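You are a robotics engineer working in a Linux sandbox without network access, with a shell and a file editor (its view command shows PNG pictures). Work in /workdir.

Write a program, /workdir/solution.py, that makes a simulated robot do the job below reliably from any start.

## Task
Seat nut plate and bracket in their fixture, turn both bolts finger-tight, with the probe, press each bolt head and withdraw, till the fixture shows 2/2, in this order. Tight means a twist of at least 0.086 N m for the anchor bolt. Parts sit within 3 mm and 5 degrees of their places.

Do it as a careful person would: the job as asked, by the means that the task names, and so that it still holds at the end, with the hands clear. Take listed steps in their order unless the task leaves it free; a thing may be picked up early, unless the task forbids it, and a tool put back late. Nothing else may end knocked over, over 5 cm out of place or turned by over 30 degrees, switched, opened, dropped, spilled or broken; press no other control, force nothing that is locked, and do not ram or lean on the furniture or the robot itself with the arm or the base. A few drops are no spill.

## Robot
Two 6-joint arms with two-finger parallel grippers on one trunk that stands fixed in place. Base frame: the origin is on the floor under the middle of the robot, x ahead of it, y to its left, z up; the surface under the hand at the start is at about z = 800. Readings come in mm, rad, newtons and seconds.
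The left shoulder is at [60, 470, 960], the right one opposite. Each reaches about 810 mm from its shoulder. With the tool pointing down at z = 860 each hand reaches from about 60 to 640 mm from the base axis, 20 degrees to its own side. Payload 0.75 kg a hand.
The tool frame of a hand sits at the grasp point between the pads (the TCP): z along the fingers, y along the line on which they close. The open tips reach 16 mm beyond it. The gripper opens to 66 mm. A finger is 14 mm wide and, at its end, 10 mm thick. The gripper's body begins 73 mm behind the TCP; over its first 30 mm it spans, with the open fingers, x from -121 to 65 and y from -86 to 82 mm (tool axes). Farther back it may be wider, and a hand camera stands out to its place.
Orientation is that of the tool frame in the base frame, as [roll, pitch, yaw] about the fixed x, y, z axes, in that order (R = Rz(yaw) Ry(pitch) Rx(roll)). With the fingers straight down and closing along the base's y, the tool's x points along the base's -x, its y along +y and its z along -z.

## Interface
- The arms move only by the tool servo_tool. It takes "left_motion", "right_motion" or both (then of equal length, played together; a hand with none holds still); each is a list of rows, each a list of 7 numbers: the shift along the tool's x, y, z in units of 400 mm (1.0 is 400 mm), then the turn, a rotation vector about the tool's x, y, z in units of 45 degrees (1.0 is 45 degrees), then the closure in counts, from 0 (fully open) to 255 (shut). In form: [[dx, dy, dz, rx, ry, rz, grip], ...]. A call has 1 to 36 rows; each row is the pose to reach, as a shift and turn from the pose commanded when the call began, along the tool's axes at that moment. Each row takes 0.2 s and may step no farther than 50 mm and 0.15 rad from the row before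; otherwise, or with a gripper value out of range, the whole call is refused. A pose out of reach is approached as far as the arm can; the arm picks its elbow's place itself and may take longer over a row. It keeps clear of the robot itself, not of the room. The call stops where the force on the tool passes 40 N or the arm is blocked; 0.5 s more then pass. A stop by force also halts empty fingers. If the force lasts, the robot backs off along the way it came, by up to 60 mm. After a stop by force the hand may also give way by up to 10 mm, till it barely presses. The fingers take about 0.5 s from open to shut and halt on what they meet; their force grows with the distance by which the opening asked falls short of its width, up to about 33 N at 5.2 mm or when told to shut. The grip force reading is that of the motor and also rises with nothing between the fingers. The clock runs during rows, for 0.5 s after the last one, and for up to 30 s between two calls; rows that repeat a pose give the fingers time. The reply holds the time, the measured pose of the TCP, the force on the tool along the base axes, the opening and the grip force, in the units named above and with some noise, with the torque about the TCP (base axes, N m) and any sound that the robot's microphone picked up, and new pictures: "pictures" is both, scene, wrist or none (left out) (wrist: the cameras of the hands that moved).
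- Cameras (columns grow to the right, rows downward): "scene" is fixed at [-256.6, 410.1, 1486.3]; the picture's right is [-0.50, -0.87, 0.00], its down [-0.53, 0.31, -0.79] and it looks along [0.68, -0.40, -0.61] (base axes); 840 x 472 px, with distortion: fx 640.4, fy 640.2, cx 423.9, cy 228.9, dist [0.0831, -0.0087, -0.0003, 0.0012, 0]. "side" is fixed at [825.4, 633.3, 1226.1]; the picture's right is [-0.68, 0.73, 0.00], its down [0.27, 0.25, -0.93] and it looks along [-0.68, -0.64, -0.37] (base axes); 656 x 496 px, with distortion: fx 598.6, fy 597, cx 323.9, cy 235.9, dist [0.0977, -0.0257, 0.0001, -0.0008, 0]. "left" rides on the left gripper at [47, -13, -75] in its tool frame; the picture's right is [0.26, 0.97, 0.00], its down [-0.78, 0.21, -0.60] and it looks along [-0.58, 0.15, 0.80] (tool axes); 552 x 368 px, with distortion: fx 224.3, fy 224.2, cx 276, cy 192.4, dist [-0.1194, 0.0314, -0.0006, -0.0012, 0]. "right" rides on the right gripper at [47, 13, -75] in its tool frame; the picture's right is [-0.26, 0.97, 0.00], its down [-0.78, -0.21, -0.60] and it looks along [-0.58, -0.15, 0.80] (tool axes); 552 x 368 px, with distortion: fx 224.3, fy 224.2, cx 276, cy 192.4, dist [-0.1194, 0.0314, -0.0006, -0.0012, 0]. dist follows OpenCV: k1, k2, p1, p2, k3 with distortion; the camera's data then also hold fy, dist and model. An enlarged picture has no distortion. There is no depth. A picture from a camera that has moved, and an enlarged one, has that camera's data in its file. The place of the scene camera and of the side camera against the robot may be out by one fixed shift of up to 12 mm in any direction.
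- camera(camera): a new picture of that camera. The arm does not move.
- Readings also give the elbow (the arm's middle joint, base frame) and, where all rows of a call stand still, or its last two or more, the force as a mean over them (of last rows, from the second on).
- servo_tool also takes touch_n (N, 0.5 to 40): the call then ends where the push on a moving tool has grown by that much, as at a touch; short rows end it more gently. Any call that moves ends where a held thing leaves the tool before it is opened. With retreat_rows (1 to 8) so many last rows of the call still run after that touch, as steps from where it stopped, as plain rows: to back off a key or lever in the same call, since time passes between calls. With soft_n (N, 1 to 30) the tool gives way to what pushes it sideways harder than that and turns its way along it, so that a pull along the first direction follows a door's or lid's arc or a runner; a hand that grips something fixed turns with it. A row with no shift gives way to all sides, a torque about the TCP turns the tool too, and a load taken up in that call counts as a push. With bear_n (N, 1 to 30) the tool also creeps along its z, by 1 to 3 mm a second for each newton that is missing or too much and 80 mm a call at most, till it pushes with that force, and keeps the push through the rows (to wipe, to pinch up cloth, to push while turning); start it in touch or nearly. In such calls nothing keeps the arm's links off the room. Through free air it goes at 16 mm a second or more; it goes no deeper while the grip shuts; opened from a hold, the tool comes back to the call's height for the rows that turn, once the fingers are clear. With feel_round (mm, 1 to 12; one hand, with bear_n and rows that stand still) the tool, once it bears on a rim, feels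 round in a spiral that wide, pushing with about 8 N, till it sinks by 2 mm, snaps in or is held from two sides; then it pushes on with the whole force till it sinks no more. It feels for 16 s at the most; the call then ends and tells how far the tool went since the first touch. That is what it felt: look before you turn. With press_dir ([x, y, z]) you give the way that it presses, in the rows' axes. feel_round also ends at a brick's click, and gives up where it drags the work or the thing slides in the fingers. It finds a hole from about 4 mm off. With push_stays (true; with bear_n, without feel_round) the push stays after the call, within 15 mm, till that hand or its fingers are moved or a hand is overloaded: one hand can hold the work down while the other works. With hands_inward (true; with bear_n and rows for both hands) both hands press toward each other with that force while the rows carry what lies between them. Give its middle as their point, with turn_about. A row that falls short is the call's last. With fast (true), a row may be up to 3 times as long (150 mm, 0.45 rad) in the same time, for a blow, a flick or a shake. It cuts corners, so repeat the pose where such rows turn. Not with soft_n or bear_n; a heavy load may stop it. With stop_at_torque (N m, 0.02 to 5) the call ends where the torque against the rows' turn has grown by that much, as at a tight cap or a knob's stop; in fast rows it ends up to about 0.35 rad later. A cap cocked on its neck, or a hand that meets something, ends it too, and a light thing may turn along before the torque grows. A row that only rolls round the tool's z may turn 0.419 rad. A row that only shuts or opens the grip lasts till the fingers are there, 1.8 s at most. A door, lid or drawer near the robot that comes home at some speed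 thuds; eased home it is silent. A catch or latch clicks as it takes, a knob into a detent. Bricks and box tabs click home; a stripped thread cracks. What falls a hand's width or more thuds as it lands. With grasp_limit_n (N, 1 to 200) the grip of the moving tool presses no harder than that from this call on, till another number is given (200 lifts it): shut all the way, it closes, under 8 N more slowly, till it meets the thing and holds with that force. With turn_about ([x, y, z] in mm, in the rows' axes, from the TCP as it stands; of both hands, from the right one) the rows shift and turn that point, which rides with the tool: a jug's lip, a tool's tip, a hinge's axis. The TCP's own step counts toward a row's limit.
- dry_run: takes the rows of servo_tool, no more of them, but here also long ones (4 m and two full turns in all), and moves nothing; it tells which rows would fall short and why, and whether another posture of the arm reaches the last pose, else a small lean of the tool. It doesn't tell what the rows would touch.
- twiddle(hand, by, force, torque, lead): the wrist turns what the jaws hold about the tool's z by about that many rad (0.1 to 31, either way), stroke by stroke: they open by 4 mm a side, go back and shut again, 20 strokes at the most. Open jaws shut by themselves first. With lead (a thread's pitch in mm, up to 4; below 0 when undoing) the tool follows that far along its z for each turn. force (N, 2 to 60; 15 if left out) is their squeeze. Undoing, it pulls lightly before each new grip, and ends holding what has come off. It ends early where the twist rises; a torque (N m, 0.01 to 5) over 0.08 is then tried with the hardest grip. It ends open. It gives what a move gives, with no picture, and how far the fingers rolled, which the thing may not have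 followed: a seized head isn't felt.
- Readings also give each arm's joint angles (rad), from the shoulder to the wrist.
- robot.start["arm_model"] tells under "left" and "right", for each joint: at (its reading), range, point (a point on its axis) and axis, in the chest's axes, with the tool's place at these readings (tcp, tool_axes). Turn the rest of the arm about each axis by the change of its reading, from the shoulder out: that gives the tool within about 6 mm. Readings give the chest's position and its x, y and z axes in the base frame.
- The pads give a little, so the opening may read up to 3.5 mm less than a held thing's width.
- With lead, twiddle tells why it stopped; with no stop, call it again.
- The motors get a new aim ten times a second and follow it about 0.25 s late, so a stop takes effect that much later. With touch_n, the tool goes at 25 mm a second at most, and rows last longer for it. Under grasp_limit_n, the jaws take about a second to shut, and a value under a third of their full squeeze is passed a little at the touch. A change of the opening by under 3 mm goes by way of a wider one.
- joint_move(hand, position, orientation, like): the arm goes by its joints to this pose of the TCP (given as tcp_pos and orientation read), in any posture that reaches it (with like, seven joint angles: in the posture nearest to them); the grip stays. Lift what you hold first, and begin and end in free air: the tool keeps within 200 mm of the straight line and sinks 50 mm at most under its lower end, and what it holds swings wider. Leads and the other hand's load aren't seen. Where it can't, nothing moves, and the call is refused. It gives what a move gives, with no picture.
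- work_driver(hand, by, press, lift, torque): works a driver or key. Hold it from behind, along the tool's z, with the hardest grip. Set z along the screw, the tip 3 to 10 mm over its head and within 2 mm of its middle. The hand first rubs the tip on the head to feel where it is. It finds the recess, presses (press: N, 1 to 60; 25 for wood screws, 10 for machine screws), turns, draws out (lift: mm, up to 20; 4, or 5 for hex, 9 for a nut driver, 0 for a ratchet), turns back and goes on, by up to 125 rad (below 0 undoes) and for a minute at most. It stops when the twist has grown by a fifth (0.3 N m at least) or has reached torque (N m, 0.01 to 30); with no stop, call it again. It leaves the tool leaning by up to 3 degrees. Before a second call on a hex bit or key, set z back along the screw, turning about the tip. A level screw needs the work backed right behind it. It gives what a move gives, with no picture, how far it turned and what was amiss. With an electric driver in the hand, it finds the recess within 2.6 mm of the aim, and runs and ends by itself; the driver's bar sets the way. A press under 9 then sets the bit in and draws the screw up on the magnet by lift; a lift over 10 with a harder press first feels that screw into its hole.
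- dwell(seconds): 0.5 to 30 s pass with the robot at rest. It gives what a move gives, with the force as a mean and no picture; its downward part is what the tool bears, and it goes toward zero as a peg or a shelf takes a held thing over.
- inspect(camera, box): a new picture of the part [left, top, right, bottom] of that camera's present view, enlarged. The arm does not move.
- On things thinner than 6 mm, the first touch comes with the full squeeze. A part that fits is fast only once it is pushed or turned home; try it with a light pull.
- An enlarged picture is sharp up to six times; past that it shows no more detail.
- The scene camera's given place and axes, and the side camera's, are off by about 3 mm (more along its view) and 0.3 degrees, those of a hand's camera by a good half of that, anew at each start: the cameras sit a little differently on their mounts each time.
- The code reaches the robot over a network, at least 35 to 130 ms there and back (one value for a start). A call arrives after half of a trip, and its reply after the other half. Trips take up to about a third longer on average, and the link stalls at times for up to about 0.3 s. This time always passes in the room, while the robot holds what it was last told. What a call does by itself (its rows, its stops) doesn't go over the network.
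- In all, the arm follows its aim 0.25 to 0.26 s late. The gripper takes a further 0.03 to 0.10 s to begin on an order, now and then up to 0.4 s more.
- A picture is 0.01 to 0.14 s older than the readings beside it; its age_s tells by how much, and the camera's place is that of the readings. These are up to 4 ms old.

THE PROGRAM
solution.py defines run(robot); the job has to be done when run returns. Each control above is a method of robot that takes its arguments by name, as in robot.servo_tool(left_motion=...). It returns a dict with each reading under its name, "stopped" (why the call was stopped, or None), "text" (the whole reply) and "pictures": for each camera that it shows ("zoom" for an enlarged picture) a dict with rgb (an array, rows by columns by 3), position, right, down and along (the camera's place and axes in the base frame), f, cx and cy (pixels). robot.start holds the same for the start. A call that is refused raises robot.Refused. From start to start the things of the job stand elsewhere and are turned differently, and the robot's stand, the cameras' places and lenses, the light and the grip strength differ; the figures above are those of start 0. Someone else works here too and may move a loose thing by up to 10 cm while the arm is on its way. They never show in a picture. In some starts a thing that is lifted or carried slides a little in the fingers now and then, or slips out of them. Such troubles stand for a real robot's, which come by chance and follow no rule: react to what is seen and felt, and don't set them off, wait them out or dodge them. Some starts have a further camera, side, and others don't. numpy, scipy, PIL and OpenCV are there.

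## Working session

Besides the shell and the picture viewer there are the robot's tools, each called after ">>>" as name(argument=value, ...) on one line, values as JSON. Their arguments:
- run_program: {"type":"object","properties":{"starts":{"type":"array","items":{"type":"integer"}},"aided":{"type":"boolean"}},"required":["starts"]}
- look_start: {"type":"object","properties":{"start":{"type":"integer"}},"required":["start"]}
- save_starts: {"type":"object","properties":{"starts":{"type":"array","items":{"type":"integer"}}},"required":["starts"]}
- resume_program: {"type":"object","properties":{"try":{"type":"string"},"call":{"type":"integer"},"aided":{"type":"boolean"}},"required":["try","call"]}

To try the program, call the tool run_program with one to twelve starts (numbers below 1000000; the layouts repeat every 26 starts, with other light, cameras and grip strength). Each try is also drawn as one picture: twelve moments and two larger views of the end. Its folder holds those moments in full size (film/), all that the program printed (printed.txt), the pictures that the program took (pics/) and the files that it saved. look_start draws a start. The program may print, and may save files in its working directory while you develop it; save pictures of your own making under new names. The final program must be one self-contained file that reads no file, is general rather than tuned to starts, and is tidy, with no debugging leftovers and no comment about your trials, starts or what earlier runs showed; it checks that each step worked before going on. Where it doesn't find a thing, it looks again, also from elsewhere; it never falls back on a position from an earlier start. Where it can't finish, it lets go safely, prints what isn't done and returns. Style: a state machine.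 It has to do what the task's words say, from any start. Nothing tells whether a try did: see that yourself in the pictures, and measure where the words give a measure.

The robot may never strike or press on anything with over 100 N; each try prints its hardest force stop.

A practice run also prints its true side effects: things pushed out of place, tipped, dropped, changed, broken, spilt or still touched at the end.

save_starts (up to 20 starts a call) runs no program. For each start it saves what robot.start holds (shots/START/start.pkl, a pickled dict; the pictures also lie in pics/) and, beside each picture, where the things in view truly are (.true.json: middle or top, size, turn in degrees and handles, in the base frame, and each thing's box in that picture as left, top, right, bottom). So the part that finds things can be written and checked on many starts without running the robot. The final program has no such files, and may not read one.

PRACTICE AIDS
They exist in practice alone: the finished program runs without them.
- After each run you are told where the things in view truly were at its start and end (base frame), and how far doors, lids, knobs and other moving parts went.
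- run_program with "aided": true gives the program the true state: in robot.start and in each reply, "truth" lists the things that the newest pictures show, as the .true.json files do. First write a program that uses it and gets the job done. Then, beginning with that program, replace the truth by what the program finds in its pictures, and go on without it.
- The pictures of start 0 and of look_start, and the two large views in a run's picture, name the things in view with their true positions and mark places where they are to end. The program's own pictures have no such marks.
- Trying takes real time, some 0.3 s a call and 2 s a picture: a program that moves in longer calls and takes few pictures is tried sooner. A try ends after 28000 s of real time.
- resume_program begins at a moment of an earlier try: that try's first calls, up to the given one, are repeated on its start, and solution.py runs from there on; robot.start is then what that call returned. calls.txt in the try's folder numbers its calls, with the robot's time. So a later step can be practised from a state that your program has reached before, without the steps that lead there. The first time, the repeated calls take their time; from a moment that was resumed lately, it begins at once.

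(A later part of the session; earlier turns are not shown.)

```bash
cd /workdir; cat src/m_job.py; cat prog.py; cat test10.py; cat mk.py
```

```text
# ---------------------------------------------------------------- the job

def shows_full_count(view, fixture):
    """Whether the display's first sign, the count, is the same as its third, the total. None if it can't be read."""
    corners = np.float32([(0, 0), (400, 0), (400, 88), (0, 88)])
    warp = cv2.getPerspectiveTransform(np.float32(view.project(carry(fixture, SCREEN))), corners)
    green = cv2.warpPerspective(view.rgb, warp, (400, 88))[:, :, 1]
    cv2.imwrite('scr%03d.png' % SPY.n, green)
    if not view.shows(carry(fixture, SCREEN)).all() or np.percentile(green, 25) > 70 or green.max() < 130:
        return None
    count, total = green[8:80, 40:96], green[4:84, 114:186]
    say('READ', (count > 110).mean(), cv2.matchTemplate(total, count, cv2.TM_CCOEFF_NORMED).max())
    return (count > 110).mean() > 0.15 and cv2.matchTemplate(total, count, cv2.TM_CCOEFF_NORMED).max() > 0.85


class Job(Hands):
    """The state machine. Each state is a method that checks or does one step, and gives the next state."""
    VISITS = 14         # to one state, before the job is given up
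    ROUNDS = 4          # of pressing both heads
    TIGHT = 0.16        # N m

    def __init__(self, robot):
        super().__init__(robot)
        self.holes, self.bolt, self.tight_bolts, self.pressed = [HOLE_Y, -HOLE_Y], None, [], []
        self.rounds, self.visits = 0, collections.Counter()
        self.undone = ['nut plate seated', 'bracket seated', 'bolts tight', 'heads pressed and 2/2 shown', 'probe in its holder']

    def carry_out(self):
        state, upset = self.survey, False
        while state is not None:
            self.visits[state] += 1
            if self.visits[state] > self.VISITS:
                state = {self.let_go: self.withdraw, self.withdraw: None}.get(state, self.let_go)
                continue
            try:
                say('STATE', state.__name__, SPY.n)
                if upset:
                    self.recover()
                upset = False
                state = state()
            except (Setback, self.robot.Refused) as trouble:
                say('SETBACK', trouble)
                upset = True
        print('Not done: ' + ', '.join(self.undone) if self.undone else 'The job is done.')

    def done(self, step):
        self.undone = [other for other in self.undone if other != step]

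    def survey(self):
        bench = self.bench
        if not bench.fixture.found:
            self.find_fixture()
        for arm in self.arms:
            if not self.cameras[arm].calibrated and not self.take_bearings(arm):
                raise Setback(f'the {arm.side} camera does not find the fixture')
        self.overview = self.survey_strip()
        for thing in (bench.probe, bench.holder, bench.block, *bench.loose):
            self.locate(thing)
        return self.seat_plate

    def miss_from(self, thing, places):
        """How far a thing's corners lie beside or above the nearest of some places on the fixture."""
        if thing.rider is not None:
            return np.inf
        self.locate(thing)
        corners = carry(inverse(self.bench.fixture.pose) @ thing.pose, thing.shape.corners)
        misses = [np.maximum(corners - carry(place, thing.shape.corners), (-np.inf, -np.inf, 0)) for place in places]
        miss = np.linalg.norm(misses, axis=2).max(axis=1).min()
        say('SITS', thing.name, miss, tw(twist_between(self.bench.fixture.pose @ places[0], thing.pose)))
        return miss

    def seat_plate(self):
        bench = self.bench
        plate, fixture = bench.plate, bench.fixture
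        places = turned_copies(PLATE, shift(NEST_X, 0, DECK))
        if self.miss_from(plate, places) < 3.2:
            bench.fix(plate, DECK)
            self.done('nut plate seated')
            return self.seat_bracket
        self.lower_in(self.fetch(plate, fixture, places), 6.8, 2.5, [fixture])
        self.release(plate)
        return self.seat_plate

    def seat_bracket(self):
        bench = self.bench
        bracket, fixture, seat = bench.bracket, bench.fixture, shift(BRACKET_X, 0, REST)
        miss = self.miss_from(bracket, [seat])
        if miss < 3.5:
            bench.fix(bracket, REST)
            fixture.shape = LOADED_FIXTURE
            self.done('bracket seated')
            return self.start_bolt
        pins = np.array([(*pin, REST) for pin in PINS])
        holes = carry(inverse(fixture.pose) @ bracket.pose @ inverse(seat), pins) if miss < 40 else np.inf
        on_pins = np.linalg.norm((holes - pins)[:, :2], axis=1).max() < 3.5
        if on_pins and self.visits[self.seat_bracket] % 4:          # it is pushed flat, but every fourth time set anew
            spots = [(x, y, SHEET) for x in (-22, -7, 8) for y in (-48, 0, 48)]
            self.push(bracket, [(then[2] - now[2], now, np.r_[now[:2], then[2]])
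                                for now, then in zip(carry(bracket.pose, spots), carry(fixture.pose @ seat, spots))], 3)
            return self.seat_bracket
        drops = np.arange(7, 15.1, 1.0)
        costs = ((drops - 7) / 5) ** 2 + 2 * np.maximum(drops - 13, 0)
        way = self.fetch(bracket, fixture, np.array([shift(0, 0, drop) @ seat for drop in drops]), costs)
        drop = way.place[2, 3] - REST
        self.lower_in(way, PIN_HEIGHT - drop, 0, [fixture])
        self.release(bracket, drop)
        return self.seat_bracket

    def hole_depth(self, bolt, expected):
        """The height of a bolt's tip on the fixture if it stands in the present hole, else None."""
        if bolt.rider is not None:
            return None
        bench = self.bench
        foot = carry(bench.bracket.pose, (NEST_X - BRACKET_X, self.holes[0], expected - REST))
        if not bolt.examined and length((bolt.middle if bolt.found else bolt.last_seen) - foot) < 40:
            self.sight_upright(bolt, foot)
        self.locate(bolt)
        top = carry(bolt.pose, (0, 0, BOLT_TOP)) - carry(bench.bracket.pose, (NEST_X - BRACKET_X, self.holes[0], -REST))
        say('HOLE', bolt.name, top - (0, 0, BOLT_TOP), tilt_of(bolt.pose) / DEG, TRUTH(bolt))
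        if length(top[:2]) < 4.5 and tilt_of(bolt.pose) < 20 * DEG and top[2] - BOLT_TOP < BOLT_STARTED + 2.8:
            return top[2] - BOLT_TOP

    def start_bolt(self):
        bench = self.bench
        bracket, side = bench.bracket, self.holes[0]
        if self.bolt is None:
            self.free_hands()
            self.bolt = max([bolt for bolt in bench.bolts if bolt in bench.loose], key=lambda bolt: bolt.middle[1] * side)
        if self.hole_depth(self.bolt, BOLT_STARTED) is not None:
            return self.tighten_bolt
        places = turned_copies(BOLT, shift(NEST_X - BRACKET_X, side, BOLT_STARTED - REST))
        self.stand_in(self.fetch(self.bolt, bracket, places), REST + SHEET - BOLT_STARTED, [bench.fixture, bracket])
        self.release(self.bolt)
        return self.start_bolt

    def tighten_bolt(self):
        bench, bolt = self.bench, self.bolt
        tip = self.hole_depth(bolt, np.clip(bolt.pose[2, 3] - TABLE, BOLT_HOME, BOLT_STARTED) if bolt.found else BOLT_HOME + 5)
        if tip is None:
            return self.start_bolt
        self.free_hands()
        bench.level(bolt, min(tip, BOLT_STARTED))
        cost, arm, attitude, ends = self.planner.turning(bolt)
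        for other in bench.loose:
            if other is not bolt and cost > 5:
                with bench.without(other):
                    in_the_way = self.planner.turning(bolt)[0] + 3 < cost
                leg = self.planner.aside(other, bolt.middle) if in_the_way else Leg()
                if leg.arm:
                    self.move(leg)
                    return self.tighten_bolt
        if arm is None:
            raise Setback(f'no hand has room to turn the {bolt.name}')
        say('TURNING', cost, arm.side, ends)
        try:
            self.turn_home(bolt, arm, attitude, ends)
        finally:
            bolt.examined = False
        tip = self.hole_depth(bolt, BOLT_HOME)
        if tip is None or tip > BOLT_HOME + 3.5:
            raise Setback(f'the {bolt.name} is not home')
        bench.fix(bolt, BOLT_HOME)
        self.tight_bolts.append(bolt)
        self.holes, self.bolt = self.holes[1:], None
        self.visits.clear()
        if self.holes:
            return self.start_bolt
        self.done('bolts tight')
        return self.press_heads

    def turn_home(self, bolt, arm, attitude, ends):
        """Turns a bolt in by its head, stroke by stroke, till two strokes running end at the twist."""
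        marks = self.bench.fixture, self.bench.bracket

        def tool(up, roll):
            pose = shift(*bolt.middle[:2], bolt.pose[2, 3] + HEAD_GRIP + up) @ attitude @ shift(0, 0, -TIPS)
            return pose @ turn(Z * (roll - arm.linkage.solve(pose)[5]))
        arm.set_gap(TURNING_GAP)
        self.travel(arm, tool(30, ends[0]))
        self.confirm(arm, bolt, *marks)
        arm.glide(tool(10, ends[0]), pace=5)
        arm.settle(tool(8, ends[0]), across=1.0, upward=2)
        arm.glide(tool(0.5, ends[0]), pace=3)
        stops, total = 0, 0.0
        for stroke in itertools.count():
            arm.settle(tool(0, arm.joints[5]), across=0.9, upward=0.9, degrees=1.5)
            arm.set_gap(0)
            if not 12 < arm.gap < 17.5:
                arm.set_gap(TURNING_GAP)
                raise Setback(f'the fingers missed the head of the {bolt.name}')
            begin, near_home = arm.joints[5], bolt.pose[2, 3] < TABLE + BOLT_HOME + 2
            try:
                arm.roll(ends[1], 0.2 if near_home else 0.39, stop_at_torque=self.TIGHT)
                stops = 0
            except Stopped as stop:
                stops += 1
                say('STOP', stop)
            turned = arm.joints[5] - begin
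            total += turned
            arm.set_gap(TURNING_GAP)
            sunk = min(PITCH * turned / (2 * np.pi), max(bolt.pose[2, 3] - TABLE - BOLT_HOME, 0))
            bolt.local = shift(0, 0, -sunk) @ bolt.local @ turn(-Z * turned)
            say('stroke', stroke, '%.2f' % turned, bolt.pose[:3, 3], TRUTH(bolt))
            if stops >= 2:
                break
            if total > 1.6 * 2 * np.pi * (BOLT_STARTED - BOLT_HOME) / PITCH:
                raise Setback(f'the {bolt.name} does not get tight')
            arm.roll(ends[0])
            if stroke % 3 == 0 or stops:
                self.belief.loosen(bolt, spread((0.3, 0.3, 1.0), (1, 1, 15)))
                self.confirm(arm, bolt, *marks)
        arm.glide(arm.pose @ shift(0, 0, -40), pace=6)
        self.rise(arm)

    def press_heads(self):
        bench = self.bench
        for bolt in self.tight_bolts:
            if bolt not in self.pressed:
                way = self.fetch(bench.probe, bolt, turned_copies(PROBE, shift(0, 0, BOLT_TOP - SOCKET)))
                self.lower_in(way, SOCKET, 3 + self.rounds, [bench.fixture, bench.bracket])
                way.arm.wait(1.0)
                say('PRESS', tw(twist_between(way.goal, bench.probe.pose)), TRUTH(bench.probe), TRUTH(bolt))
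                way.arm.glide(shift(0, 0, 30 - way.height) @ way.arm.pose, pace=4)
                self.pressed.append(bolt)
        return self.stow_probe

    def stow_probe(self):
        bench = self.bench
        probe, holder = bench.probe, bench.holder
        if probe.rider is None:
            self.locate(probe)
            if length(carry(inverse(holder.pose), probe.pose[:3, 3]) - (0, 0, HOLDER_FLOOR)) < 12:
                self.done('probe in its holder')
                return self.read_display
        if self.visits[self.stow_probe] > 4:
            self.free_hands()
            return self.read_display
        way = self.fetch(probe, holder, turned_copies(PROBE, shift(0, 0, HOLDER_RIM + 2)))
        self.lower_in(Descent(probe, holder, shift(0, 0, HOLDER_FLOOR - HOLDER_RIM - 2) @ way.place), HOLDER_RIM - HOLDER_FLOOR, 2, [holder])
        self.release(probe)
        return self.stow_probe

    def read_display(self):
        """Goes on if the count is full. If not, the heads are pressed again, every second time after more tightening."""
        fixture = self.bench.fixture
        for heading in (0.3, -0.3, 0.6, -0.6):
            screen = carry(fixture.pose, SCREEN)
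            arm = self.go_see(screen.mean(axis=0), 240, along=unit(slanted(heading + heading_of(fixture.pose)) + 0.3 * Z), thing=fixture)
            self.look(arm, fixture)
            full = shows_full_count(self.picture(self.cameras[arm], carry(fixture.pose, SCREEN), 10, fixture), fixture.pose)
            if full:
                self.done('heads pressed and 2/2 shown')
                return self.withdraw
            if full is not None and heading < 0:
                break
        self.pressed, self.rounds = [], self.rounds + 1
        if self.rounds == self.ROUNDS:
            return self.withdraw
        self.undone = ['heads pressed and 2/2 shown', 'probe in its holder']
        self.visits.clear()
        return self.press_heads if self.rounds % 2 else self.tighten_again

    def tighten_again(self):
        for bolt in self.tight_bolts:
            cost, arm, attitude, ends = self.planner.turning(bolt)
            if arm is not None:
                self.turn_home(bolt, arm, attitude, ends)
        return self.press_heads

    def let_go(self):
        for arm in self.arms:
            if arm.held is not None:
                self.put_down(arm.held)
        return self.withdraw

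    def withdraw(self):
        for arm in self.arms:
            self.park(arm)
        return None


def run(robot):
    Job(robot).carry_out()
import pickle,time,traceback
LOG=open('log.txt','w')
T0=time.time(); NSET=0
class Abort(BaseException): pass
def say(*a,**k):
    global NSET
    if a and isinstance(a[0],str) and a[0]=='STATE': a=a+('%.0f min'%((time.time()-T0)/60),)
    print(*a,file=LOG,flush=True,**k)
    NSET+=bool(a) and isinstance(a[0],str) and a[0]=='SETBACK'
    if NSET>MAXSET or time.time()-T0>60*MAXMIN: raise Abort()
MAXSET,MAXMIN=6,85
np.set_printoptions(linewidth=200,suppress=True,precision=2)
def tw(t): return np.r_[t[:3],t[3:]/DEG].round(2)
class Spy:
    def __init__(s,r): s.r=r; s.start=r.start; s.Refused=r.Refused; s.n=0; s.truth=r.start.get('truth')
    known={}
    def watch(s,k):
        for x in s.truth or []:
            if x['name'] in ('nut plate','anchor bracket','probe','bolt block','anchor bolt'):
                old=s.known.setdefault(x['name'],[]); c=np.array(x['centre'])
                if not any(length(c-o)<6 for o in old): old.append(c); say('   ',s.n,'TRUTHNEW',x['name'],x['centre'],x['yaw'],x['tilt'])
    def __getattr__(s,k):
        def f(**kw):
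            s.n+=1; r=getattr(s.r,k)(**kw); s.truth=r.get('truth',s.truth)
            s.watch(k)
            extra=[x for x in r['text'].split('\n') if not x.startswith(('left_','right_','chest','t:','taken','stops so far')) and 'joints allow' not in x and 'of its own' not in x]
            if extra: say('   ',s.n,k,'TEXT',extra)
            return r
        return f
SPY=None
def draw(view,items,text):
    im=view.rgb[:,:,::-1].copy()
    for n,(shape,pose) in enumerate(items):
        for p in view.outline(shape,pose)[1]: cv2.circle(im,tuple(np.round(p*16).astype(int).tolist()),10,[(0,0,255),(0,200,0)][n],-1,cv2.LINE_AA,4)
    cv2.putText(im,text,(5,22),0,.7,(0,0,0),4); cv2.putText(im,text,(5,22),0,.7,(0,255,255),1)
    return im
_locate=View.locate; NAMES={FIXTURE:'fix',LOADED_FIXTURE:'fixL',PLATE:'plate',BRACKET:'bracket',BOLT:'bolt',PROBE:'probe',HOLDER:'holder',BLOCK:'block'}
def locate(v,shape,expected,doubt):
    f=_locate(v,shape,expected,doubt); n=NAMES.get(shape,'?')
    if QUIET: return f
    say('   ',SPY.n,'fit',n,'sup %.2f seen %.2f'%(f.support,f.seen),tw(twist_between(expected,f.pose)),'sd',tw(np.sqrt(np.diag(doubt))))
    cv2.imwrite('f%03d_%s.jpg'%(SPY.n,n),draw(v,[(shape,f.pose)],'%d %s %.2f'%(SPY.n,n,f.support)))
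    return f
View.locate=locate
_settle=Arm.settle
def settle(a,target,point=(0,0,10),**k):
    n=SPY.n; m0=a.miss(target,point); r=_settle(a,target,point,**k); say('   ',SPY.n,'settle',SPY.n-n,tw(m0),'->',tw(a.miss(target,point)),'z %.1f'%a.pose[2,3],'F',a.force); return r
Arm.settle=settle
_gap=Arm.set_gap
def set_gap(a,gap,*p): _gap(a,gap,*p); say('   ',SPY.n,'gap asked %.1f got %.1f'%(gap,a.gap),*p)
Arm.set_gap=set_gap
def from_truth(H,truth):
    b=H.bench; bolts=iter(b.bolts); rng=np.random.default_rng(0)
    for x in sorted(truth,key=lambda x:x['name']!='bracket fixture'):
        t={'bracket fixture':b.fixture,'nut plate':b.plate,'anchor bracket':b.bracket,'probe':b.probe,'bolt block':b.block}.get(x['name']) or (next(bolts) if x['name']=='anchor bolt' else None)
        if t: b.set_down(t,shift(*x['centre'][:2],800)@turn(Z*(x['yaw']+90)*DEG),(2,2,.3),(.2,.2,20 if t.shape is BOLT else 1))
    b.set_down(b.holder,b.fixture.pose@shift(57.5,-190,0),1,.3)
def run(robot):
    global SPY
    SPY=Spy(robot)
    try: test(SPY)
    except Abort: print('ABORT')
    except Exception: LOG.write(traceback.format_exc()); LOG.flush(); print('EXC')
_play=Arm.play
def play(a,path,*p,**k):
    q0=a.joints.copy()
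    try: _play(a,path,*p,**k)
    finally:
        if VERBOSE: say('     ',SPY.n,'play',len(path),'go',tw(twist_between(a.linkage.tool(q0),a.linkage.tool(path[-1])))[:3].round(1),'left',tw(twist_between(a.pose,a.linkage.tool(path[-1]))).round(1),'dq',((path[-1]-q0)*1000).round().astype(int),'e',((path[-1]-a.joints)*1000).round().astype(int),'F',a.force.round().astype(int))
Arm.play=play
VERBOSE=False

def EXAMINED(H,thing,looks,single,best):
    say('   ',SPY.n,'EXAM',thing.name,len(looks),'here',[round(f.merit,2) for f in looks[-1][1]],'both %.2f'%best.merit,'' if best.pose is None else '%s tilt %.1f'%(carry(best.pose,thing.shape.middle).round(1),tilt_of(best.pose)/DEG))
    v,fits=looks[-1]; items=[(thing.shape,f.pose) for f in fits[:1]]+([(thing.shape,best.pose)] if best.pose is not None else [])
    cv2.imwrite('f%03d_exam.jpg'%SPY.n,draw(v,items,'%d %s %.2f %.2f'%(SPY.n,thing.name,fits[0].merit if fits else 0,best.merit)))
_agree=View.agree
def agree(v,*a):
    global QUIET
    QUIET=True
    try: return _agree(v,*a)
    finally: QUIET=False
View.agree=agree; QUIET=False
TN={'bracket':'anchor bracket','nut plate':'nut plate','probe':'probe','fixture':'bracket fixture','block':'bolt block','holder':'-'}
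SEEN={}
def TRUTH(thing):
    xs=[x for x in SPY.truth or [] if x['name']==TN.get(thing.name,'anchor bolt')]
    near=thing.middle if thing.found else thing.last_seen
    xs.sort(key=lambda x:length(np.array(x['centre'])-near))
    return (xs[0]['centre'],xs[0]['yaw'],xs[0]['tilt']) if xs else None
_loc=Scout.locate
def s_locate(H,thing):
    if thing.rider is not None or thing.examined: return
    t=time.time(); n=SPY.n; _loc(H,thing); say('LOCATED',thing.name,thing.middle.round(1),'tilt %.1f'%(tilt_of(thing.pose)/DEG),'TRUE',TRUTH(thing),'%d calls %.0fs'%(SPY.n-n,time.time()-t))
Scout.locate=s_locate
_nl=Planner.next_leg
def nl(P,*a):
    pickle.dump(dict(things=[(t.name,t.pose if t.found else None,t.examined,t in P.bench.loose) for t in P.bench.things],arms=[(x.q,x.offsets) for x in P.arms],thing=a[0].name,goals=a[1],extra=a[2]),open('leg%03d.pkl'%SPY.n,'wb'))
    t=time.time(); leg=_nl(P,*a); ln=lambda T:np.degrees(np.arccos(np.clip(-T[2,2],-1,1)))
    if leg.arm is None: say('LEG NONE','%.1fs'%(time.time()-t)); return leg
    say('LEG',leg.thing.name,leg.arm.side,'cost %.1f'%leg.cost,'interim' if leg.interim else '','w',leg.grasp.width,'at',leg.grasp.hold[:3,3].round(),'lean %.0f/%.0f'%(ln(leg.thing.pose@leg.grasp.hold),ln(leg.goal@leg.grasp.hold)),'%.1fs'%(time.time()-t)); return leg
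Planner.next_leg=nl

_ef=Planner.end_for
def ef(P,thing,*a):
    g=_ef(P,thing,*a); say('   ENDFOR',thing.name,'NONE' if g is None else (g[:3,3]-P.bench.fixture.pose[:3,3]).round(),'hold',inverse(thing.local)[:3,3].round(1),'tilt %.1f'%(tilt_of(thing.pose)/DEG)); return g
Planner.end_for=ef
def test(robot): Job(robot).carry_out(); say('END',SPY.n)
import sys
from tools import src
names=sys.argv[1] if len(sys.argv)>1 else ''
open('solution.py','w').write(src(*names)+''.join('\n'+open(f).read() for f in sys.argv[2:]))
```

```bash
cd /workdir; cp -r src src_044; python mk.py abcdefghijklm prog.py test10.py; python -c "import ast;ast.parse(open('solution.py').read())"; python -c "import black" 2>&1
```

```text
Traceback (most recent call last):
  File "<string>", line 1, in <module>
    import black
ModuleNotFoundError: No module named 'black'
```

>>> run_program(starts=[145,155,154,131,132,133,134,136,137,139,140,141], aided=true)

```text
start 145: the program ran to its end; ended at 358 s after 101 calls; force stops 0; side effects: anchor plate is still touched; picture: runs/044_start145/film.png
truly, at the start (base frame, mm): nut plate middle [467.0, 163.0, 807.0], turned 1.0 degrees; anchor bracket middle [431.0, -1.0, 819.0], turned 124.0 degrees; anchor bolt middle [359.0, -304.0, 813.0], turned 170.0 degrees; anchor bolt middle [501.0, -173.0, 813.0], turned 24.0 degrees; probe middle [496.0, -262.0, 890.0], turned -19.0 degrees; bracket fixture middle [357.0, -160.0, 844.0], turned -90.0 degrees; bolt block middle [305.0, -350.0, 811.0], turned -90.0 degrees; left nest clamp middle [605.0, 81.0, 882.0], turned to 0.0 degrees (shut 0.0, open 100.0); alignment pin middle [545.0, 150.0, 827.0], turned -70.0 degrees; alignment pin middle [545.0, 185.0, 827.0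], turned -90.0 degrees; right nest clamp middle [605.0, -401.0, 882.0], turned to 0.0 degrees (shut 0.0, open 100.0); flange bolt middle [545.0, 265.0, 826.0], turned -44.0 degrees; shop rag middle [373.0, -592.0, 801.0]; flange bolt middle [580.0, 265.0, 826.0], turned 25.0 degrees; flange bolt middle [545.0, 310.0, 826.0], turned -67.0 degrees; seat pan middle [629.0, -160.0, 843.0], turned -90.0 degrees
truly, at the end (base frame, mm): nut plate middle [464.0, 170.0, 820.0], turned 1.0 degrees; anchor bracket middle [431.0, -1.0, 819.0], turned 124.0 degrees; anchor bolt middle [359.0, -304.0, 813.0], turned 170.0 degrees; anchor bolt middle [501.0, -173.0, 813.0], turned 24.0 degrees; probe middle [496.0, -262.0, 890.0], turned -19.0 degrees; bracket fixture middle [357.0, -160.0, 844.0], turned -90.0 degrees; alignment pin middle [545.0, 185.0, 827.0], turned -90.0 degrees; alignment pin middle [545.0, 150.0, 827.0], turned -70.0 degrees; flange bolt middle [545.0, 265.0, 826.0], turned -44.0 degrees; flange bolt middle [580.0, 265.0, 826.0], turned 25.0 degrees; flange bolt middle [545.0, 310.0, 826.0], turned -67.0 degrees; left nest clamp middle [605.0, 81.0, 882.0], turned to 0.0 degrees (shut 0.0, open 100.0); flange bolt middle [580.0, 310.0, 826.0], turned 2.0 degrees; bolt tray middle [580.0, 310.0, 818.0], turned -90.0 degrees; flange bolt middle [545.0, 355.0, 826.0], turned -90.0 degrees; flange bolt middle [615.0, 310.0, 826.0], turned 71.0 degrees
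truly, parts that move: left nest clamp turns from 0 (shut) to 100 (open) degrees: 0 at the start, 0 to 0 on the way, 0 at the end; right nest clamp turns from 0 (shut) to 100 (open) degrees: 0 at the start, 0 to 0 on the way, 0 at the end; right bench drawer slides from 0 (shut) to 330 (open) mm: 0 at the start, 0 to 0 on the way, 0 at the end; direction switch slides from 0 (shut) to 12 (open) mm: 0 at the start, 0 to 0 on the way, 0 at the end; test bolt turns from 0 (shut) to 790 (open) degrees: 0 at the start, 0 to 0 on the way, 0 at the end; nutrunner trigger slides from 0 (shut) to 6 (open) mm: -0 at the start, -0 to -0 on the way, -0 at the end
EXC

start 155: the program ran to its end; ended at 477 s after 124 calls; force stops 0; side effects: none; picture: runs/044_start155/film.png
truly, at the start (base frame, mm): nut plate middle [378.0, 289.0, 807.0], turned 177.0 degrees; anchor bracket middle [310.0, 493.0, 819.0], turned -75.0 degrees; anchor bolt middle [482.0, 184.0, 813.0], turned 62.0 degrees; anchor bolt middle [387.0, -144.0, 813.0], turned 130.0 degrees; probe middle [461.0, 133.0, 878.0], turned -81.0 degrees; bracket fixture middle [358.0, 140.0, 844.0], turned -90.0 degrees; bolt block middle [305.0, -50.0, 811.0], turned -90.0 degrees; right nest clamp middle [605.0, -101.0, 882.0], turned to 0.0 degrees (shut 0.0, open 100.0); shop rag middle [373.0, -292.0, 801.0]; right bench drawer middle [390.0, 100.0, 677.0], slid to 0.0 (shut 0.0, open 330.0); left nest clamp middle [605.0, 381.0, 882.0], turned to 0.0 degrees (shut 0.0, open 100.0); seat pan middle [630.0, 140.0, 843.0], turned -90.0 degrees; alignment pin middle [545.0, 450.0, 827.0], turned -70.0 degrees
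truly, at the end (base frame, mm): nut plate middle [378.0, 289.0, 807.0], turned 177.0 degrees; anchor bracket middle [310.0, 493.0, 819.0], turned -75.0 degrees; anchor bolt middle [482.0, 184.0, 813.0], turned 62.0 degrees; anchor bolt middle [387.0, -144.0, 813.0], turned 130.0 degrees; probe middle [459.0, 137.0, 934.0], turned -80.0 degrees; bracket fixture middle [358.0, 140.0, 844.0], turned -90.0 degrees; seat pan middle [630.0, 140.0, 843.0], turned -90.0 degrees; bolt block middle [305.0, -50.0, 811.0], turned -90.0 degrees; right bench drawer middle [390.0, 100.0, 677.0], slid to 0.0 (shut 0.0, open 330.0); right nest clamp middle [605.0, -101.0, 882.0], turned to 0.0 degrees (shut 0.0, open 100.0); left nest clamp middle [605.0, 381.0, 882.0], turned to 0.0 degrees (shut 0.0, open 100.0); shop rag middle [373.0, -292.0, 801.0]; alignment pin middle [545.0, 450.0, 827.0], turned -70.0 degrees; alignment pin middle [545.0, 485.0, 827.0], turned -90.0 degrees
truly, parts that move: right nest clamp turns from 0 (shut) to 100 (open) degrees: 0 at the start, 0 to 0 on the way, 0 at the end; right bench drawer slides from 0 (shut) to 330 (open) mm: 0 at the start, 0 to 0 on the way, 0 at the end; left nest clamp turns from 0 (shut) to 100 (open) degrees: 0 at the start, 0 to 0 on the way, 0 at the end
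EXC

start 154: the program ran to its end; ended at 811 s after 342 calls; force stops 0; side effects: anchor bolt1 is still touched; picture: runs/044_start154/film.png
truly, at the start (base frame, mm): nut plate middle [390.0, 210.0, 807.0], turned -28.0 degrees; anchor bracket middle [518.0, 365.0, 819.0], turned -131.0 degrees; anchor bolt middle [461.0, -87.0, 813.0], turned 143.0 degrees; anchor bolt middle [391.0, -240.0, 818.0], turned -102.0 degrees; probe middle [562.0, 177.0, 890.0], turned -16.0 degrees; bracket fixture middle [458.0, 40.0, 844.0], turned -90.0 degrees; bolt block middle [415.0, -198.0, 811.0], turned -108.0 degrees; right bench drawer middle [490.0, 0.0, 677.0], slid to 0.0 (shut 0.0, open 330.0)
truly, at the end (base frame, mm): nut plate middle [440.0, 40.0, 819.0], turned -91.0 degrees; anchor bracket middle [447.0, 40.0, 845.0], turned -90.0 degrees; anchor bolt middle [440.0, 70.0, 827.0], turned 148.0 degrees; anchor bolt middle [361.0, -255.0, 829.0], turned -8.0 degrees; probe middle [562.0, 177.0, 890.0], turned -16.0 degrees; bracket fixture middle [458.0, 40.0, 844.0], turned -90.0 degrees; bolt block middle [415.0, -198.0, 811.0], turned -108.0 degrees; shop rag middle [473.0, -392.0, 801.0]; right bench drawer middle [490.0, 0.0, 677.0], slid to 0.0 (shut 0.0, open 330.0); right nest clamp middle [705.0, -201.0, 882.0], turned to 0.0 degrees (shut 0.0, open 100.0); battery charger middle [760.0, -440.0, 823.0], turned -90.0 degrees; battery pack middle [800.0, -330.0, 826.0], turned -90.0 degrees; flange bolt middle [645.0, 465.0, 826.0], turned -44.0 degrees
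truly, parts that move: right bench drawer slides from 0 (shut) to 330 (open) mm: 0 at the start, 0 to 0 on the way, 0 at the end; left nest clamp turns from 0 (shut) to 100 (open) degrees: 0 at the start, 0 to 0 on the way, 0 at the end; right nest clamp turns from 0 (shut) to 100 (open) degrees: 0 at the start, 0 to 0 on the way, 0 at the end
EXC

start 131: the program ran to its end; ended at 1071 s after 539 calls; force stops 0; side effects: none; picture: runs/044_start131/film.png
truly, at the start (base frame, mm): nut plate middle [347.0, 129.0, 807.0], turned -143.0 degrees; anchor bracket middle [413.0, 260.0, 819.0], turned 145.0 degrees; anchor bolt middle [514.0, -76.0, 813.0], turned 123.0 degrees; anchor bolt middle [297.0, 1.0, 813.0], turned 58.0 degrees; probe middle [488.0, -250.0, 890.0], turned -152.0 degrees; bracket fixture middle [407.0, -10.0, 844.0], turned -90.0 degrees; bolt block middle [355.0, -200.0, 811.0], turned -90.0 degrees
truly, at the end (base frame, mm): nut plate middle [390.0, -11.0, 819.0], turned -90.0 degrees; anchor bracket middle [397.0, -10.0, 845.0], turned -90.0 degrees; anchor bolt middle [390.0, -41.0, 827.0], turned 68.0 degrees; anchor bolt middle [390.0, 19.0, 827.0], turned 36.0 degrees; probe middle [466.0, -199.0, 898.0], turned -151.0 degrees; bracket fixture middle [407.0, -10.0, 844.0], turned -90.0 degrees; shop rag middle [423.0, -442.0, 801.0]; bolt block middle [355.0, -200.0, 811.0], turned -90.0 degrees; flange bolt middle [595.0, 460.0, 826.0], turned -67.0 degrees; flange bolt middle [595.0, 415.0, 826.0], turned -44.0 degrees; alignment pin middle [595.0, 335.0, 827.0], turned -90.0 degrees; flange bolt middle [630.0, 415.0, 826.0], turned 25.0 degrees; bolt tray middle [630.0, 460.0, 818.0], turned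 -90.0 degrees; alignment pin middle [595.0, 300.0, 827.0], turned -70.0 degrees
truly, parts that move: right nest clamp turns from 0 (shut) to 100 (open) degrees: 0 at the start, 0 to 0 on the way, 0 at the end; right bench drawer slides from 0 (shut) to 330 (open) mm: 0 at the start, 0 to 0 on the way, 0 at the end; left nest clamp turns from 0 (shut) to 100 (open) degrees: 0 at the start, 0 to 0 on the way, 0 at the end
The job is done.

start 132: the program ran to its end; ended at 1041 s after 534 calls; force stops 0; side effects: none; picture: runs/044_start132/film.png
truly, at the start (base frame, mm): nut plate middle [294.0, 80.0, 807.0], turned -91.0 degrees; anchor bracket middle [414.0, 274.0, 819.0], turned -71.0 degrees; anchor bolt middle [506.0, -306.0, 813.0], turned 133.0 degrees; anchor bolt middle [348.0, -304.0, 813.0], turned 30.0 degrees; probe middle [412.0, -275.0, 890.0], turned 158.0 degrees; bracket fixture middle [407.0, -10.0, 844.0], turned -90.0 degrees; bolt block middle [355.0, -200.0, 811.0], turned -90.0 degrees; shop rag middle [423.0, -442.0, 801.0]; right nest clamp middle [655.0, -251.0, 882.0], turned to 0.0 degrees (shut 0.0, open 100.0); right bench drawer middle [440.0, -50.0, 677.0], slid to 0.0 (shut 0.0, open 330.0)
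truly, at the end (base frame, mm): nut plate middle [390.0, -10.0, 819.0], turned -90.0 degrees; anchor bracket middle [397.0, -10.0, 845.0], turned -90.0 degrees; anchor bolt middle [389.0, -40.0, 827.0], turned 117.0 degrees; anchor bolt middle [390.0, 20.0, 827.0], turned 27.0 degrees; probe middle [465.0, -199.0, 898.0], turned 156.0 degrees; bracket fixture middle [407.0, -10.0, 844.0], turned -90.0 degrees; shop rag middle [423.0, -442.0, 801.0]; bolt block middle [355.0, -200.0, 811.0], turned -90.0 degrees; flange bolt middle [595.0, 505.0, 826.0], turned -90.0 degrees; alignment pin middle [595.0, 335.0, 827.0], turned -90.0 degrees; bolt tray middle [630.0, 460.0, 818.0], turned -90.0 degrees; alignment pin middle [595.0, 300.0, 827.0], turned -70.0 degrees
truly, parts that move: right nest clamp turns from 0 (shut) to 100 (open) degrees: 0 at the start, 0 to 0 on the way, 0 at the end; right bench drawer slides from 0 (shut) to 330 (open) mm: 0 at the start, 0 to 0 on the way, 0 at the end; left nest clamp turns from 0 (shut) to 100 (open) degrees: 0 at the start, 0 to 0 on the way, 0 at the end; test bolt turns from 0 (shut) to 790 (open) degrees: 0 at the start, 0 to 0 on the way, 0 at the end
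The job is done.

start 133: the program ran to its end; ended at 815 s after 335 calls; force stops 0; side effects: anchor bolt1 is still touched; picture: runs/044_start133/film.png
truly, at the start (base frame, mm): nut plate middle [260.0, 138.0, 807.0], turned 106.0 degrees; anchor bracket middle [338.0, 328.0, 819.0], turned 48.0 degrees; anchor bolt middle [443.0, -50.0, 813.0], turned 125.0 degrees; anchor bolt middle [263.0, -73.0, 813.0], turned 119.0 degrees; probe middle [472.0, 143.0, 890.0], turned 96.0 degrees; bracket fixture middle [358.0, 40.0, 844.0], turned -90.0 degrees; bolt block middle [305.0, -150.0, 811.0], turned -90.0 degrees; right nest clamp middle [605.0, -201.0, 882.0], turned to 0.0 degrees (shut 0.0, open 100.0); right bench drawer middle [390.0, 0.0, 677.0], slid to 0.0 (shut 0.0, open 330.0); shop rag middle [373.0, -392.0, 801.0]; left nest clamp middle [605.0, 281.0, 882.0], turned to 0.0 degrees (shut 0.0, open 100.0); seat pan middle [630.0, 40.0, 843.0], turned -90.0 degrees; alignment pin middle [545.0, 350.0, 827.0], turned -70.0 degrees
truly, at the end (base frame, mm): nut plate middle [340.0, 40.0, 819.0], turned 89.0 degrees; anchor bracket middle [347.0, 40.0, 845.0], turned -90.0 degrees; anchor bolt middle [340.0, 70.0, 827.0], turned 74.0 degrees; anchor bolt middle [250.0, -120.0, 829.0], turned -4.0 degrees; probe middle [472.0, 143.0, 890.0], turned 96.0 degrees; bracket fixture middle [358.0, 40.0, 844.0], turned -90.0 degrees; bolt block middle [305.0, -150.0, 811.0], turned -90.0 degrees; right bench drawer middle [390.0, 0.0, 677.0], slid to 0.0 (shut 0.0, open 330.0); shop rag middle [373.0, -392.0, 801.0]; right nest clamp middle [605.0, -201.0, 882.0], turned to 0.0 degrees (shut 0.0, open 100.0); seat pan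 middle [630.0, 40.0, 843.0], turned -90.0 degrees
truly, parts that move: right nest clamp turns from 0 (shut) to 100 (open) degrees: 0 at the start, 0 to 0 on the way, 0 at the end; right bench drawer slides from 0 (shut) to 330 (open) mm: 0 at the start, 0 to 0 on the way, 0 at the end; left nest clamp turns from 0 (shut) to 100 (open) degrees: 0 at the start, 0 to 0 on the way, 0 at the end
EXC

start 134: the program ran to its end; ended at 1511 s after 710 calls; force stops 0; side effects: none; picture: runs/044_start134/film.png
truly, at the start (base frame, mm): nut plate middle [286.0, 319.0, 807.0], turned -140.0 degrees; anchor bracket middle [422.0, 347.0, 819.0], turned -121.0 degrees; anchor bolt middle [349.0, -42.0, 813.0], turned 124.0 degrees; anchor bolt middle [249.0, -2.0, 813.0], turned 80.0 degrees; probe middle [465.0, -19.0, 890.0], turned -140.0 degrees; bracket fixture middle [358.0, 90.0, 844.0], turned -90.0 degrees; bolt block middle [305.0, -100.0, 811.0], turned -90.0 degrees; left nest clamp middle [605.0, 331.0, 882.0], turned to 0.0 degrees (shut 0.0, open 100.0); right nest clamp middle [605.0, -151.0, 882.0], turned to 0.0 degrees (shut 0.0, open 100.0); right bench drawer middle [390.0, 50.0, 677.0], slid to 0.0 (shut 0.0, open 330.0); alignment pin middle [545.0, 400.0, 827.0], turned -70.0 degrees; alignment pin middle [545.0, 435.0, 827.0], turned -90.0 degrees; shop rag middle [373.0, -342.0, 801.0]; seat pan middle [630.0, 90.0, 843.0], turned -90.0 degrees; flange bolt middle [545.0, 515.0, 826.0], turned -44.0 degrees
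truly, at the end (base frame, mm): nut plate middle [340.0, 90.0, 819.0], turned 90.0 degrees; anchor bracket middle [347.0, 90.0, 845.0], turned -90.0 degrees; anchor bolt middle [340.0, 120.0, 827.0], turned 114.0 degrees; anchor bolt middle [340.0, 60.0, 827.0], turned 57.0 degrees; probe middle [415.0, -101.0, 898.0], turned -158.0 degrees; bracket fixture middle [358.0, 90.0, 844.0], turned -90.0 degrees; shop rag middle [373.0, -342.0, 801.0]; flange bolt middle [545.0, 515.0, 826.0], turned -44.0 degrees; alignment pin middle [545.0, 435.0, 827.0], turned -90.0 degrees; flange bolt middle [545.0, 560.0, 826.0], turned -67.0 degrees; alignment pin middle [545.0, 400.0, 827.0], turned -70.0 degrees; flange bolt middle [545.0, 605.0, 826.0], turned -90.0 degrees; flange bolt middle [580.0, 515.0, 826.0], turned 25.0 degrees; flange bolt middle [580.0, 560.0, 826.0], turned 2.0 degrees; left nest clamp middle [605.0, 331.0, 882.0], turned to 0.0 degrees (shut 0.0, open 100.0); bolt tray middle [580.0, 560.0, 818.0], turned -90.0 degrees
truly, parts that move: left nest clamp turns from 0 (shut) to 100 (open) degrees: 0 at the start, 0 to 0 on the way, 0 at the end; right nest clamp turns from 0 (shut) to 100 (open) degrees: 0 at the start, 0 to 0 on the way, 0 at the end; right bench drawer slides from 0 (shut) to 330 (open) mm: 0 at the start, 0 to 0 on the way, 0 at the end
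The job is done.

start 136: the program ran to its end; ended at 555 s after 208 calls; force stops 0; side effects: anchor bolt1 is still touched; picture: runs/044_start136/film.png
truly, at the start (base frame, mm): nut plate middle [512.0, 204.0, 807.0], turned -10.0 degrees; anchor bracket middle [452.0, 348.0, 819.0], turned -56.0 degrees; anchor bolt middle [492.0, -81.0, 813.0], turned -46.0 degrees; anchor bolt middle [352.0, 80.0, 813.0], turned -33.0 degrees; probe middle [402.0, -253.0, 890.0], turned 76.0 degrees; bracket fixture middle [458.0, 40.0, 844.0], turned -90.0 degrees; bolt block middle [405.0, -150.0, 811.0], turned -90.0 degrees; shop rag middle [473.0, -392.0, 801.0]; right nest clamp middle [705.0, -201.0, 882.0], turned to 0.0 degrees (shut 0.0, open 100.0); right bench drawer middle [490.0, 0.0, 677.0], slid to 0.0 (shut 0.0, open 330.0); left nest clamp middle [705.0, 280.0, 882.0], turned to 0.0 degrees (shut 0.0, open 100.0); alignment pin middle [645.0, 350.0, 827.0], turned -70.0 degrees
truly, at the end (base frame, mm): nut plate middle [439.0, 40.0, 819.0], turned -90.0 degrees; anchor bracket middle [447.0, 40.0, 845.0], turned -90.0 degrees; anchor bolt middle [492.0, -81.0, 813.0], turned -46.0 degrees; anchor bolt middle [355.0, 23.0, 830.0], turned -149.0 degrees; probe middle [402.0, -253.0, 890.0], turned 76.0 degrees; bracket fixture middle [458.0, 40.0, 844.0], turned -90.0 degrees; bolt block middle [405.0, -150.0, 811.0], turned -90.0 degrees; right bench drawer middle [490.0, 0.0, 677.0], slid to 0.0 (shut 0.0, open 330.0); shop rag middle [473.0, -392.0, 801.0]; seat pan middle [730.0, 40.0, 843.0], turned -90.0 degrees; alignment pin middle [645.0, 350.0, 827.0], turned -70.0 degrees; right nest clamp middle [705.0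, -201.0, 882.0], turned to 0.0 degrees (shut 0.0, open 100.0); left nest clamp middle [705.0, 280.0, 882.0], turned to 0.0 degrees (shut 0.0, open 100.0)
truly, parts that move: right nest clamp turns from 0 (shut) to 100 (open) degrees: 0 at the start, 0 to 0 on the way, 0 at the end; right bench drawer slides from 0 (shut) to 330 (open) mm: 0 at the start, 0 to 0 on the way, 0 at the end; left nest clamp turns from 0 (shut) to 100 (open) degrees: 0 at the start, 0 to 0 on the way, 0 at the end; test bolt turns from 0 (shut) to 790 (open) degrees: 0 at the start, 0 to 0 on the way, 0 at the end
EXC

start 137: the program ran to its end; ended at 2793 s after 857 calls; force stops 0; side effects: none; picture: runs/044_start137/film.png
truly, at the start (base frame, mm): nut plate middle [290.0, 150.0, 807.0], turned -119.0 degrees; anchor bracket middle [425.0, 176.0, 819.0], turned -80.0 degrees; anchor bolt middle [460.0, -270.0, 813.0], turned -118.0 degrees; anchor bolt middle [470.0, -161.0, 813.0], turned 127.0 degrees; probe middle [474.0, -98.0, 890.0], turned 59.0 degrees; bracket fixture middle [357.0, -60.0, 844.0], turned -90.0 degrees; bolt block middle [305.0, -250.0, 811.0], turned -90.0 degrees; right nest clamp middle [605.0, -301.0, 882.0], turned to 0.0 degrees (shut 0.0, open 100.0); shop rag middle [373.0, -492.0, 801.0]; seat pan middle [629.0, -60.0, 843.0], turned -90.0 degrees; left nest clamp middle [605.0, 181.0, 882.0], turned to 0.0 degrees (shut 0.0, open 100.0); right bench drawer middle [390.0, -100.0, 677.0], slid to 0.0 (shut 0.0, open 330.0); alignment pin middle [545.0, 250.0, 827.0], turned -70.0 degrees; alignment pin middle [545.0, 285.0, 827.0], turned -90.0 degrees
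truly, at the end (base frame, mm): nut plate middle [340.0, -60.0, 819.0], turned -90.0 degrees; anchor bracket middle [347.0, -60.0, 845.0], turned -90.0 degrees; anchor bolt middle [340.0, -30.0, 827.0], turned -136.0 degrees; anchor bolt middle [511.0, -202.0, 821.0], turned -175.0 degrees; probe middle [474.0, -98.0, 890.0], turned 59.0 degrees; bracket fixture middle [357.0, -60.0, 844.0], turned -90.0 degrees; shop rag middle [373.0, -492.0, 801.0]; battery charger middle [660.0, -540.0, 823.0], turned -90.0 degrees; flange bolt middle [545.0, 455.0, 826.0], turned -90.0 degrees; battery charger plug middle [740.0, -580.0, 940.0], turned -90.0 degrees; flange bolt middle [545.0, 410.0, 826.0], turned -67.0 degrees; flange bolt middle [545.0, 365.0, 826.0], turned -44.0 degrees; right nest clamp middle [605.0, -301.0, 882.0], turned to 0.0 degrees (shut 0.0, open 100.0); bolt block middle [305.0, -250.0, 811.0], turned -90.0 degrees; flange bolt middle [580.0, 455.0, 826.0], turned -21.0 degrees; battery charger cord middle [710.0, -575.0, 828.0]
truly, parts that move: right nest clamp turns from 0 (shut) to 100 (open) degrees: 0 at the start, 0 to 0 on the way, 0 at the end; left nest clamp turns from 0 (shut) to 100 (open) degrees: 0 at the start, 0 to 0 on the way, 0 at the end; right bench drawer slides from 0 (shut) to 330 (open) mm: 0 at the start, 0 to 0 on the way, 0 at the end; test bolt turns from 0 (shut) to 790 (open) degrees: 0 at the start, 0 to 0 on the way, 0 at the end; direction switch slides from 0 (shut) to 12 (open) mm: 0 at the start, 0 to 0 on the way, 0 at the end
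ABORT

start 139: the program ran to its end; ended at 1050 s after 528 calls; force stops 0; side effects: none; picture: runs/044_start139/film.png
truly, at the start (base frame, mm): nut plate middle [268.0, 202.0, 807.0], turned -83.0 degrees; anchor bracket middle [430.0, 368.0, 819.0], turned -103.0 degrees; anchor bolt middle [474.0, 122.0, 813.0], turned -17.0 degrees; anchor bolt middle [366.0, -65.0, 813.0], turned 150.0 degrees; probe middle [305.0, -189.0, 890.0], turned 141.0 degrees; bracket fixture middle [358.0, 90.0, 844.0], turned -90.0 degrees; bolt block middle [305.0, -100.0, 811.0], turned -90.0 degrees; right nest clamp middle [605.0, -151.0, 882.0], turned to 0.0 degrees (shut 0.0, open 100.0); shop rag middle [373.0, -342.0, 801.0]; right bench drawer middle [390.0, 50.0, 677.0], slid to 0.0 (shut 0.0, open 330.0); left nest clamp middle [605.0, 331.0, 882.0], turned to 0.0 degrees (shut 0.0, open 100.0)
truly, at the end (base frame, mm): nut plate middle [340.0, 89.0, 819.0], turned -90.0 degrees; anchor bracket middle [347.0, 90.0, 845.0], turned -90.0 degrees; anchor bolt middle [341.0, 119.0, 827.0], turned -49.0 degrees; anchor bolt middle [340.0, 59.0, 827.0], turned -174.0 degrees; probe middle [414.0, -100.0, 898.0], turned 154.0 degrees; bracket fixture middle [358.0, 90.0, 844.0], turned -90.0 degrees; shop rag middle [373.0, -342.0, 801.0]; flange bolt middle [545.0, 515.0, 826.0], turned -44.0 degrees; flange bolt middle [545.0, 560.0, 826.0], turned -67.0 degrees; alignment pin middle [545.0, 435.0, 827.0], turned -90.0 degrees; alignment pin middle [545.0, 400.0, 827.0], turned -70.0 degrees; flange bolt middle [580.0, 515.0, 826.0], turned 25.0 degrees; flange bolt middle [580.0, 560.0, 826.0], turned 2.0 degrees; left nest clamp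 middle [605.0, 331.0, 882.0], turned to 0.0 degrees (shut 0.0, open 100.0); bolt tray middle [580.0, 560.0, 818.0], turned -90.0 degrees; flange bolt middle [615.0, 560.0, 826.0], turned 71.0 degrees
truly, parts that move: right nest clamp turns from 0 (shut) to 100 (open) degrees: 0 at the start, 0 to 0 on the way, 0 at the end; right bench drawer slides from 0 (shut) to 330 (open) mm: 0 at the start, 0 to 0 on the way, 0 at the end; left nest clamp turns from 0 (shut) to 100 (open) degrees: 0 at the start, 0 to 0 on the way, 0 at the end
The job is done.

start 140: the program ran to its end; ended at 1078 s after 509 calls; force stops 0; side effects: none; picture: runs/044_start140/film.png
truly, at the start (base frame, mm): nut plate middle [332.0, 404.0, 807.0], turned 28.0 degrees; anchor bracket middle [448.0, 494.0, 819.0], turned -98.0 degrees; anchor bolt middle [462.0, 229.0, 813.0], turned 103.0 degrees; anchor bolt middle [366.0, 96.0, 813.0], turned -75.0 degrees; probe middle [307.0, -63.0, 890.0], turned -99.0 degrees; bracket fixture middle [358.0, 240.0, 844.0], turned -90.0 degrees; shop rag middle [373.0, -192.0, 801.0]; battery charger plug middle [740.0, -280.0, 940.0], turned -90.0 degrees; battery charger middle [660.0, -240.0, 823.0], turned -90.0 degrees; bolt block middle [305.0, 50.0, 811.0], turned -90.0 degrees; battery charger cord middle [710.0, -275.0, 828.0]; left nest clamp middle [605.0, 481.0, 882.0], turned to 0.0 degrees (shut 0.0, open 100.0)
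truly, at the end (base frame, mm): nut plate middle [340.0, 240.0, 819.0], turned -91.0 degrees; anchor bracket middle [347.0, 240.0, 845.0], turned -90.0 degrees; anchor bolt middle [340.0, 270.0, 827.0], turned 41.0 degrees; anchor bolt middle [340.0, 210.0, 827.0], turned -78.0 degrees; probe middle [416.0, 49.0, 898.0], turned -94.0 degrees; bracket fixture middle [358.0, 240.0, 844.0], turned -90.0 degrees; left nest clamp middle [605.0, 481.0, 882.0], turned to 0.0 degrees (shut 0.0, open 100.0); alignment pin middle [545.0, 550.0, 827.0], turned -70.0 degrees; alignment pin middle [545.0, 585.0, 827.0], turned -90.0 degrees; shop rag middle [373.0, -192.0, 801.0]; flange bolt middle [545.0, 665.0, 826.0], turned -44.0 degrees; flange bolt middle [545.0, 710.0, 826.0], turned -67.0 degrees; flange bolt middle [580.0, 665.0, 826.0], turned 25.0 degrees
truly, parts that move: left nest clamp turns from 0 (shut) to 100 (open) degrees: 0 at the start, 0 to 0 on the way, 0 at the end; right nest clamp turns from 0 (shut) to 100 (open) degrees: 0 at the start, 0 to 0 on the way, 0 at the end; right bench drawer slides from 0 (shut) to 330 (open) mm: 0 at the start, 0 to 0 on the way, 0 at the end
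The job is done.

start 141: the program ran to its end; ended at 560 s after 211 calls; force stops 0; side effects: anchor bolt0 is still touched; picture: runs/044_start141/film.png
truly, at the start (base frame, mm): nut plate middle [255.0, 16.0, 807.0], turned 107.0 degrees; anchor bracket middle [399.0, 307.0, 819.0], turned -83.0 degrees; anchor bolt middle [445.0, -278.0, 813.0], turned -70.0 degrees; anchor bolt middle [292.0, -317.0, 813.0], turned -22.0 degrees; probe middle [458.0, 94.0, 890.0], turned -78.0 degrees; bracket fixture middle [357.0, -10.0, 844.0], turned -90.0 degrees; bolt block middle [305.0, -200.0, 811.0], turned -90.0 degrees; left nest clamp middle [605.0, 231.0, 882.0], turned to 0.0 degrees (shut 0.0, open 100.0); right nest clamp middle [605.0, -251.0, 882.0], turned to 0.0 degrees (shut 0.0, open 100.0); alignment pin middle [545.0, 300.0, 827.0], turned -70.0 degrees; alignment pin middle [545.0, 335.0, 827.0], turned -90.0 degrees; seat pan middle [629.0, -10.0, 843.0], turned -90.0 degrees; shop rag middle [373.0, -442.0, 801.0]; flange bolt middle [545.0, 415.0, 826.0], turned -44.0 degrees; flange bolt middle [580.0, 415.0, 826.0], turned 25.0 degrees; flange bolt middle [545.0, 460.0, 826.0], turned -67.0 degrees
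truly, at the end (base frame, mm): nut plate middle [340.0, -10.0, 819.0], turned 90.0 degrees; anchor bracket middle [347.0, -10.0, 845.0], turned -90.0 degrees; anchor bolt middle [349.0, -254.0, 830.0], turned 55.0 degrees; anchor bolt middle [292.0, -317.0, 813.0], turned -22.0 degrees; probe middle [458.0, 94.0, 890.0], turned -78.0 degrees; bracket fixture middle [357.0, -10.0, 844.0], turned -90.0 degrees; bolt block middle [305.0, -200.0, 811.0], turned -90.0 degrees; shop rag middle [373.0, -442.0, 801.0]; right nest clamp middle [605.0, -251.0, 882.0], turned to 0.0 degrees (shut 0.0, open 100.0); flange bolt middle [545.0, 460.0, 826.0], turned -67.0 degrees; flange bolt middle [545.0, 505.0, 826.0], turned -90.0 degrees; flange bolt middle [545.0, 415.0, 826.0], turned -44.0 degrees; battery pack middle [700.0, -380.0, 826.0], turned -90.0 degrees; seat pan middle [629.0, -10.0, 843.0], turned -90.0 degrees; flange bolt middle [580.0, 460.0, 826.0], turned 2.0 degrees; flange bolt middle [580.0, 505.0, 826.0], turned -21.0 degrees
truly, parts that move: left nest clamp turns from 0 (shut) to 100 (open) degrees: 0 at the start, 0 to 0 on the way, 0 at the end; right nest clamp turns from 0 (shut) to 100 (open) degrees: 0 at the start, 0 to 0 on the way, 0 at the end; right bench drawer slides from 0 (shut) to 330 (open) mm: 0 at the start, 0 to 0 on the way, 0 at the end
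EXC
```

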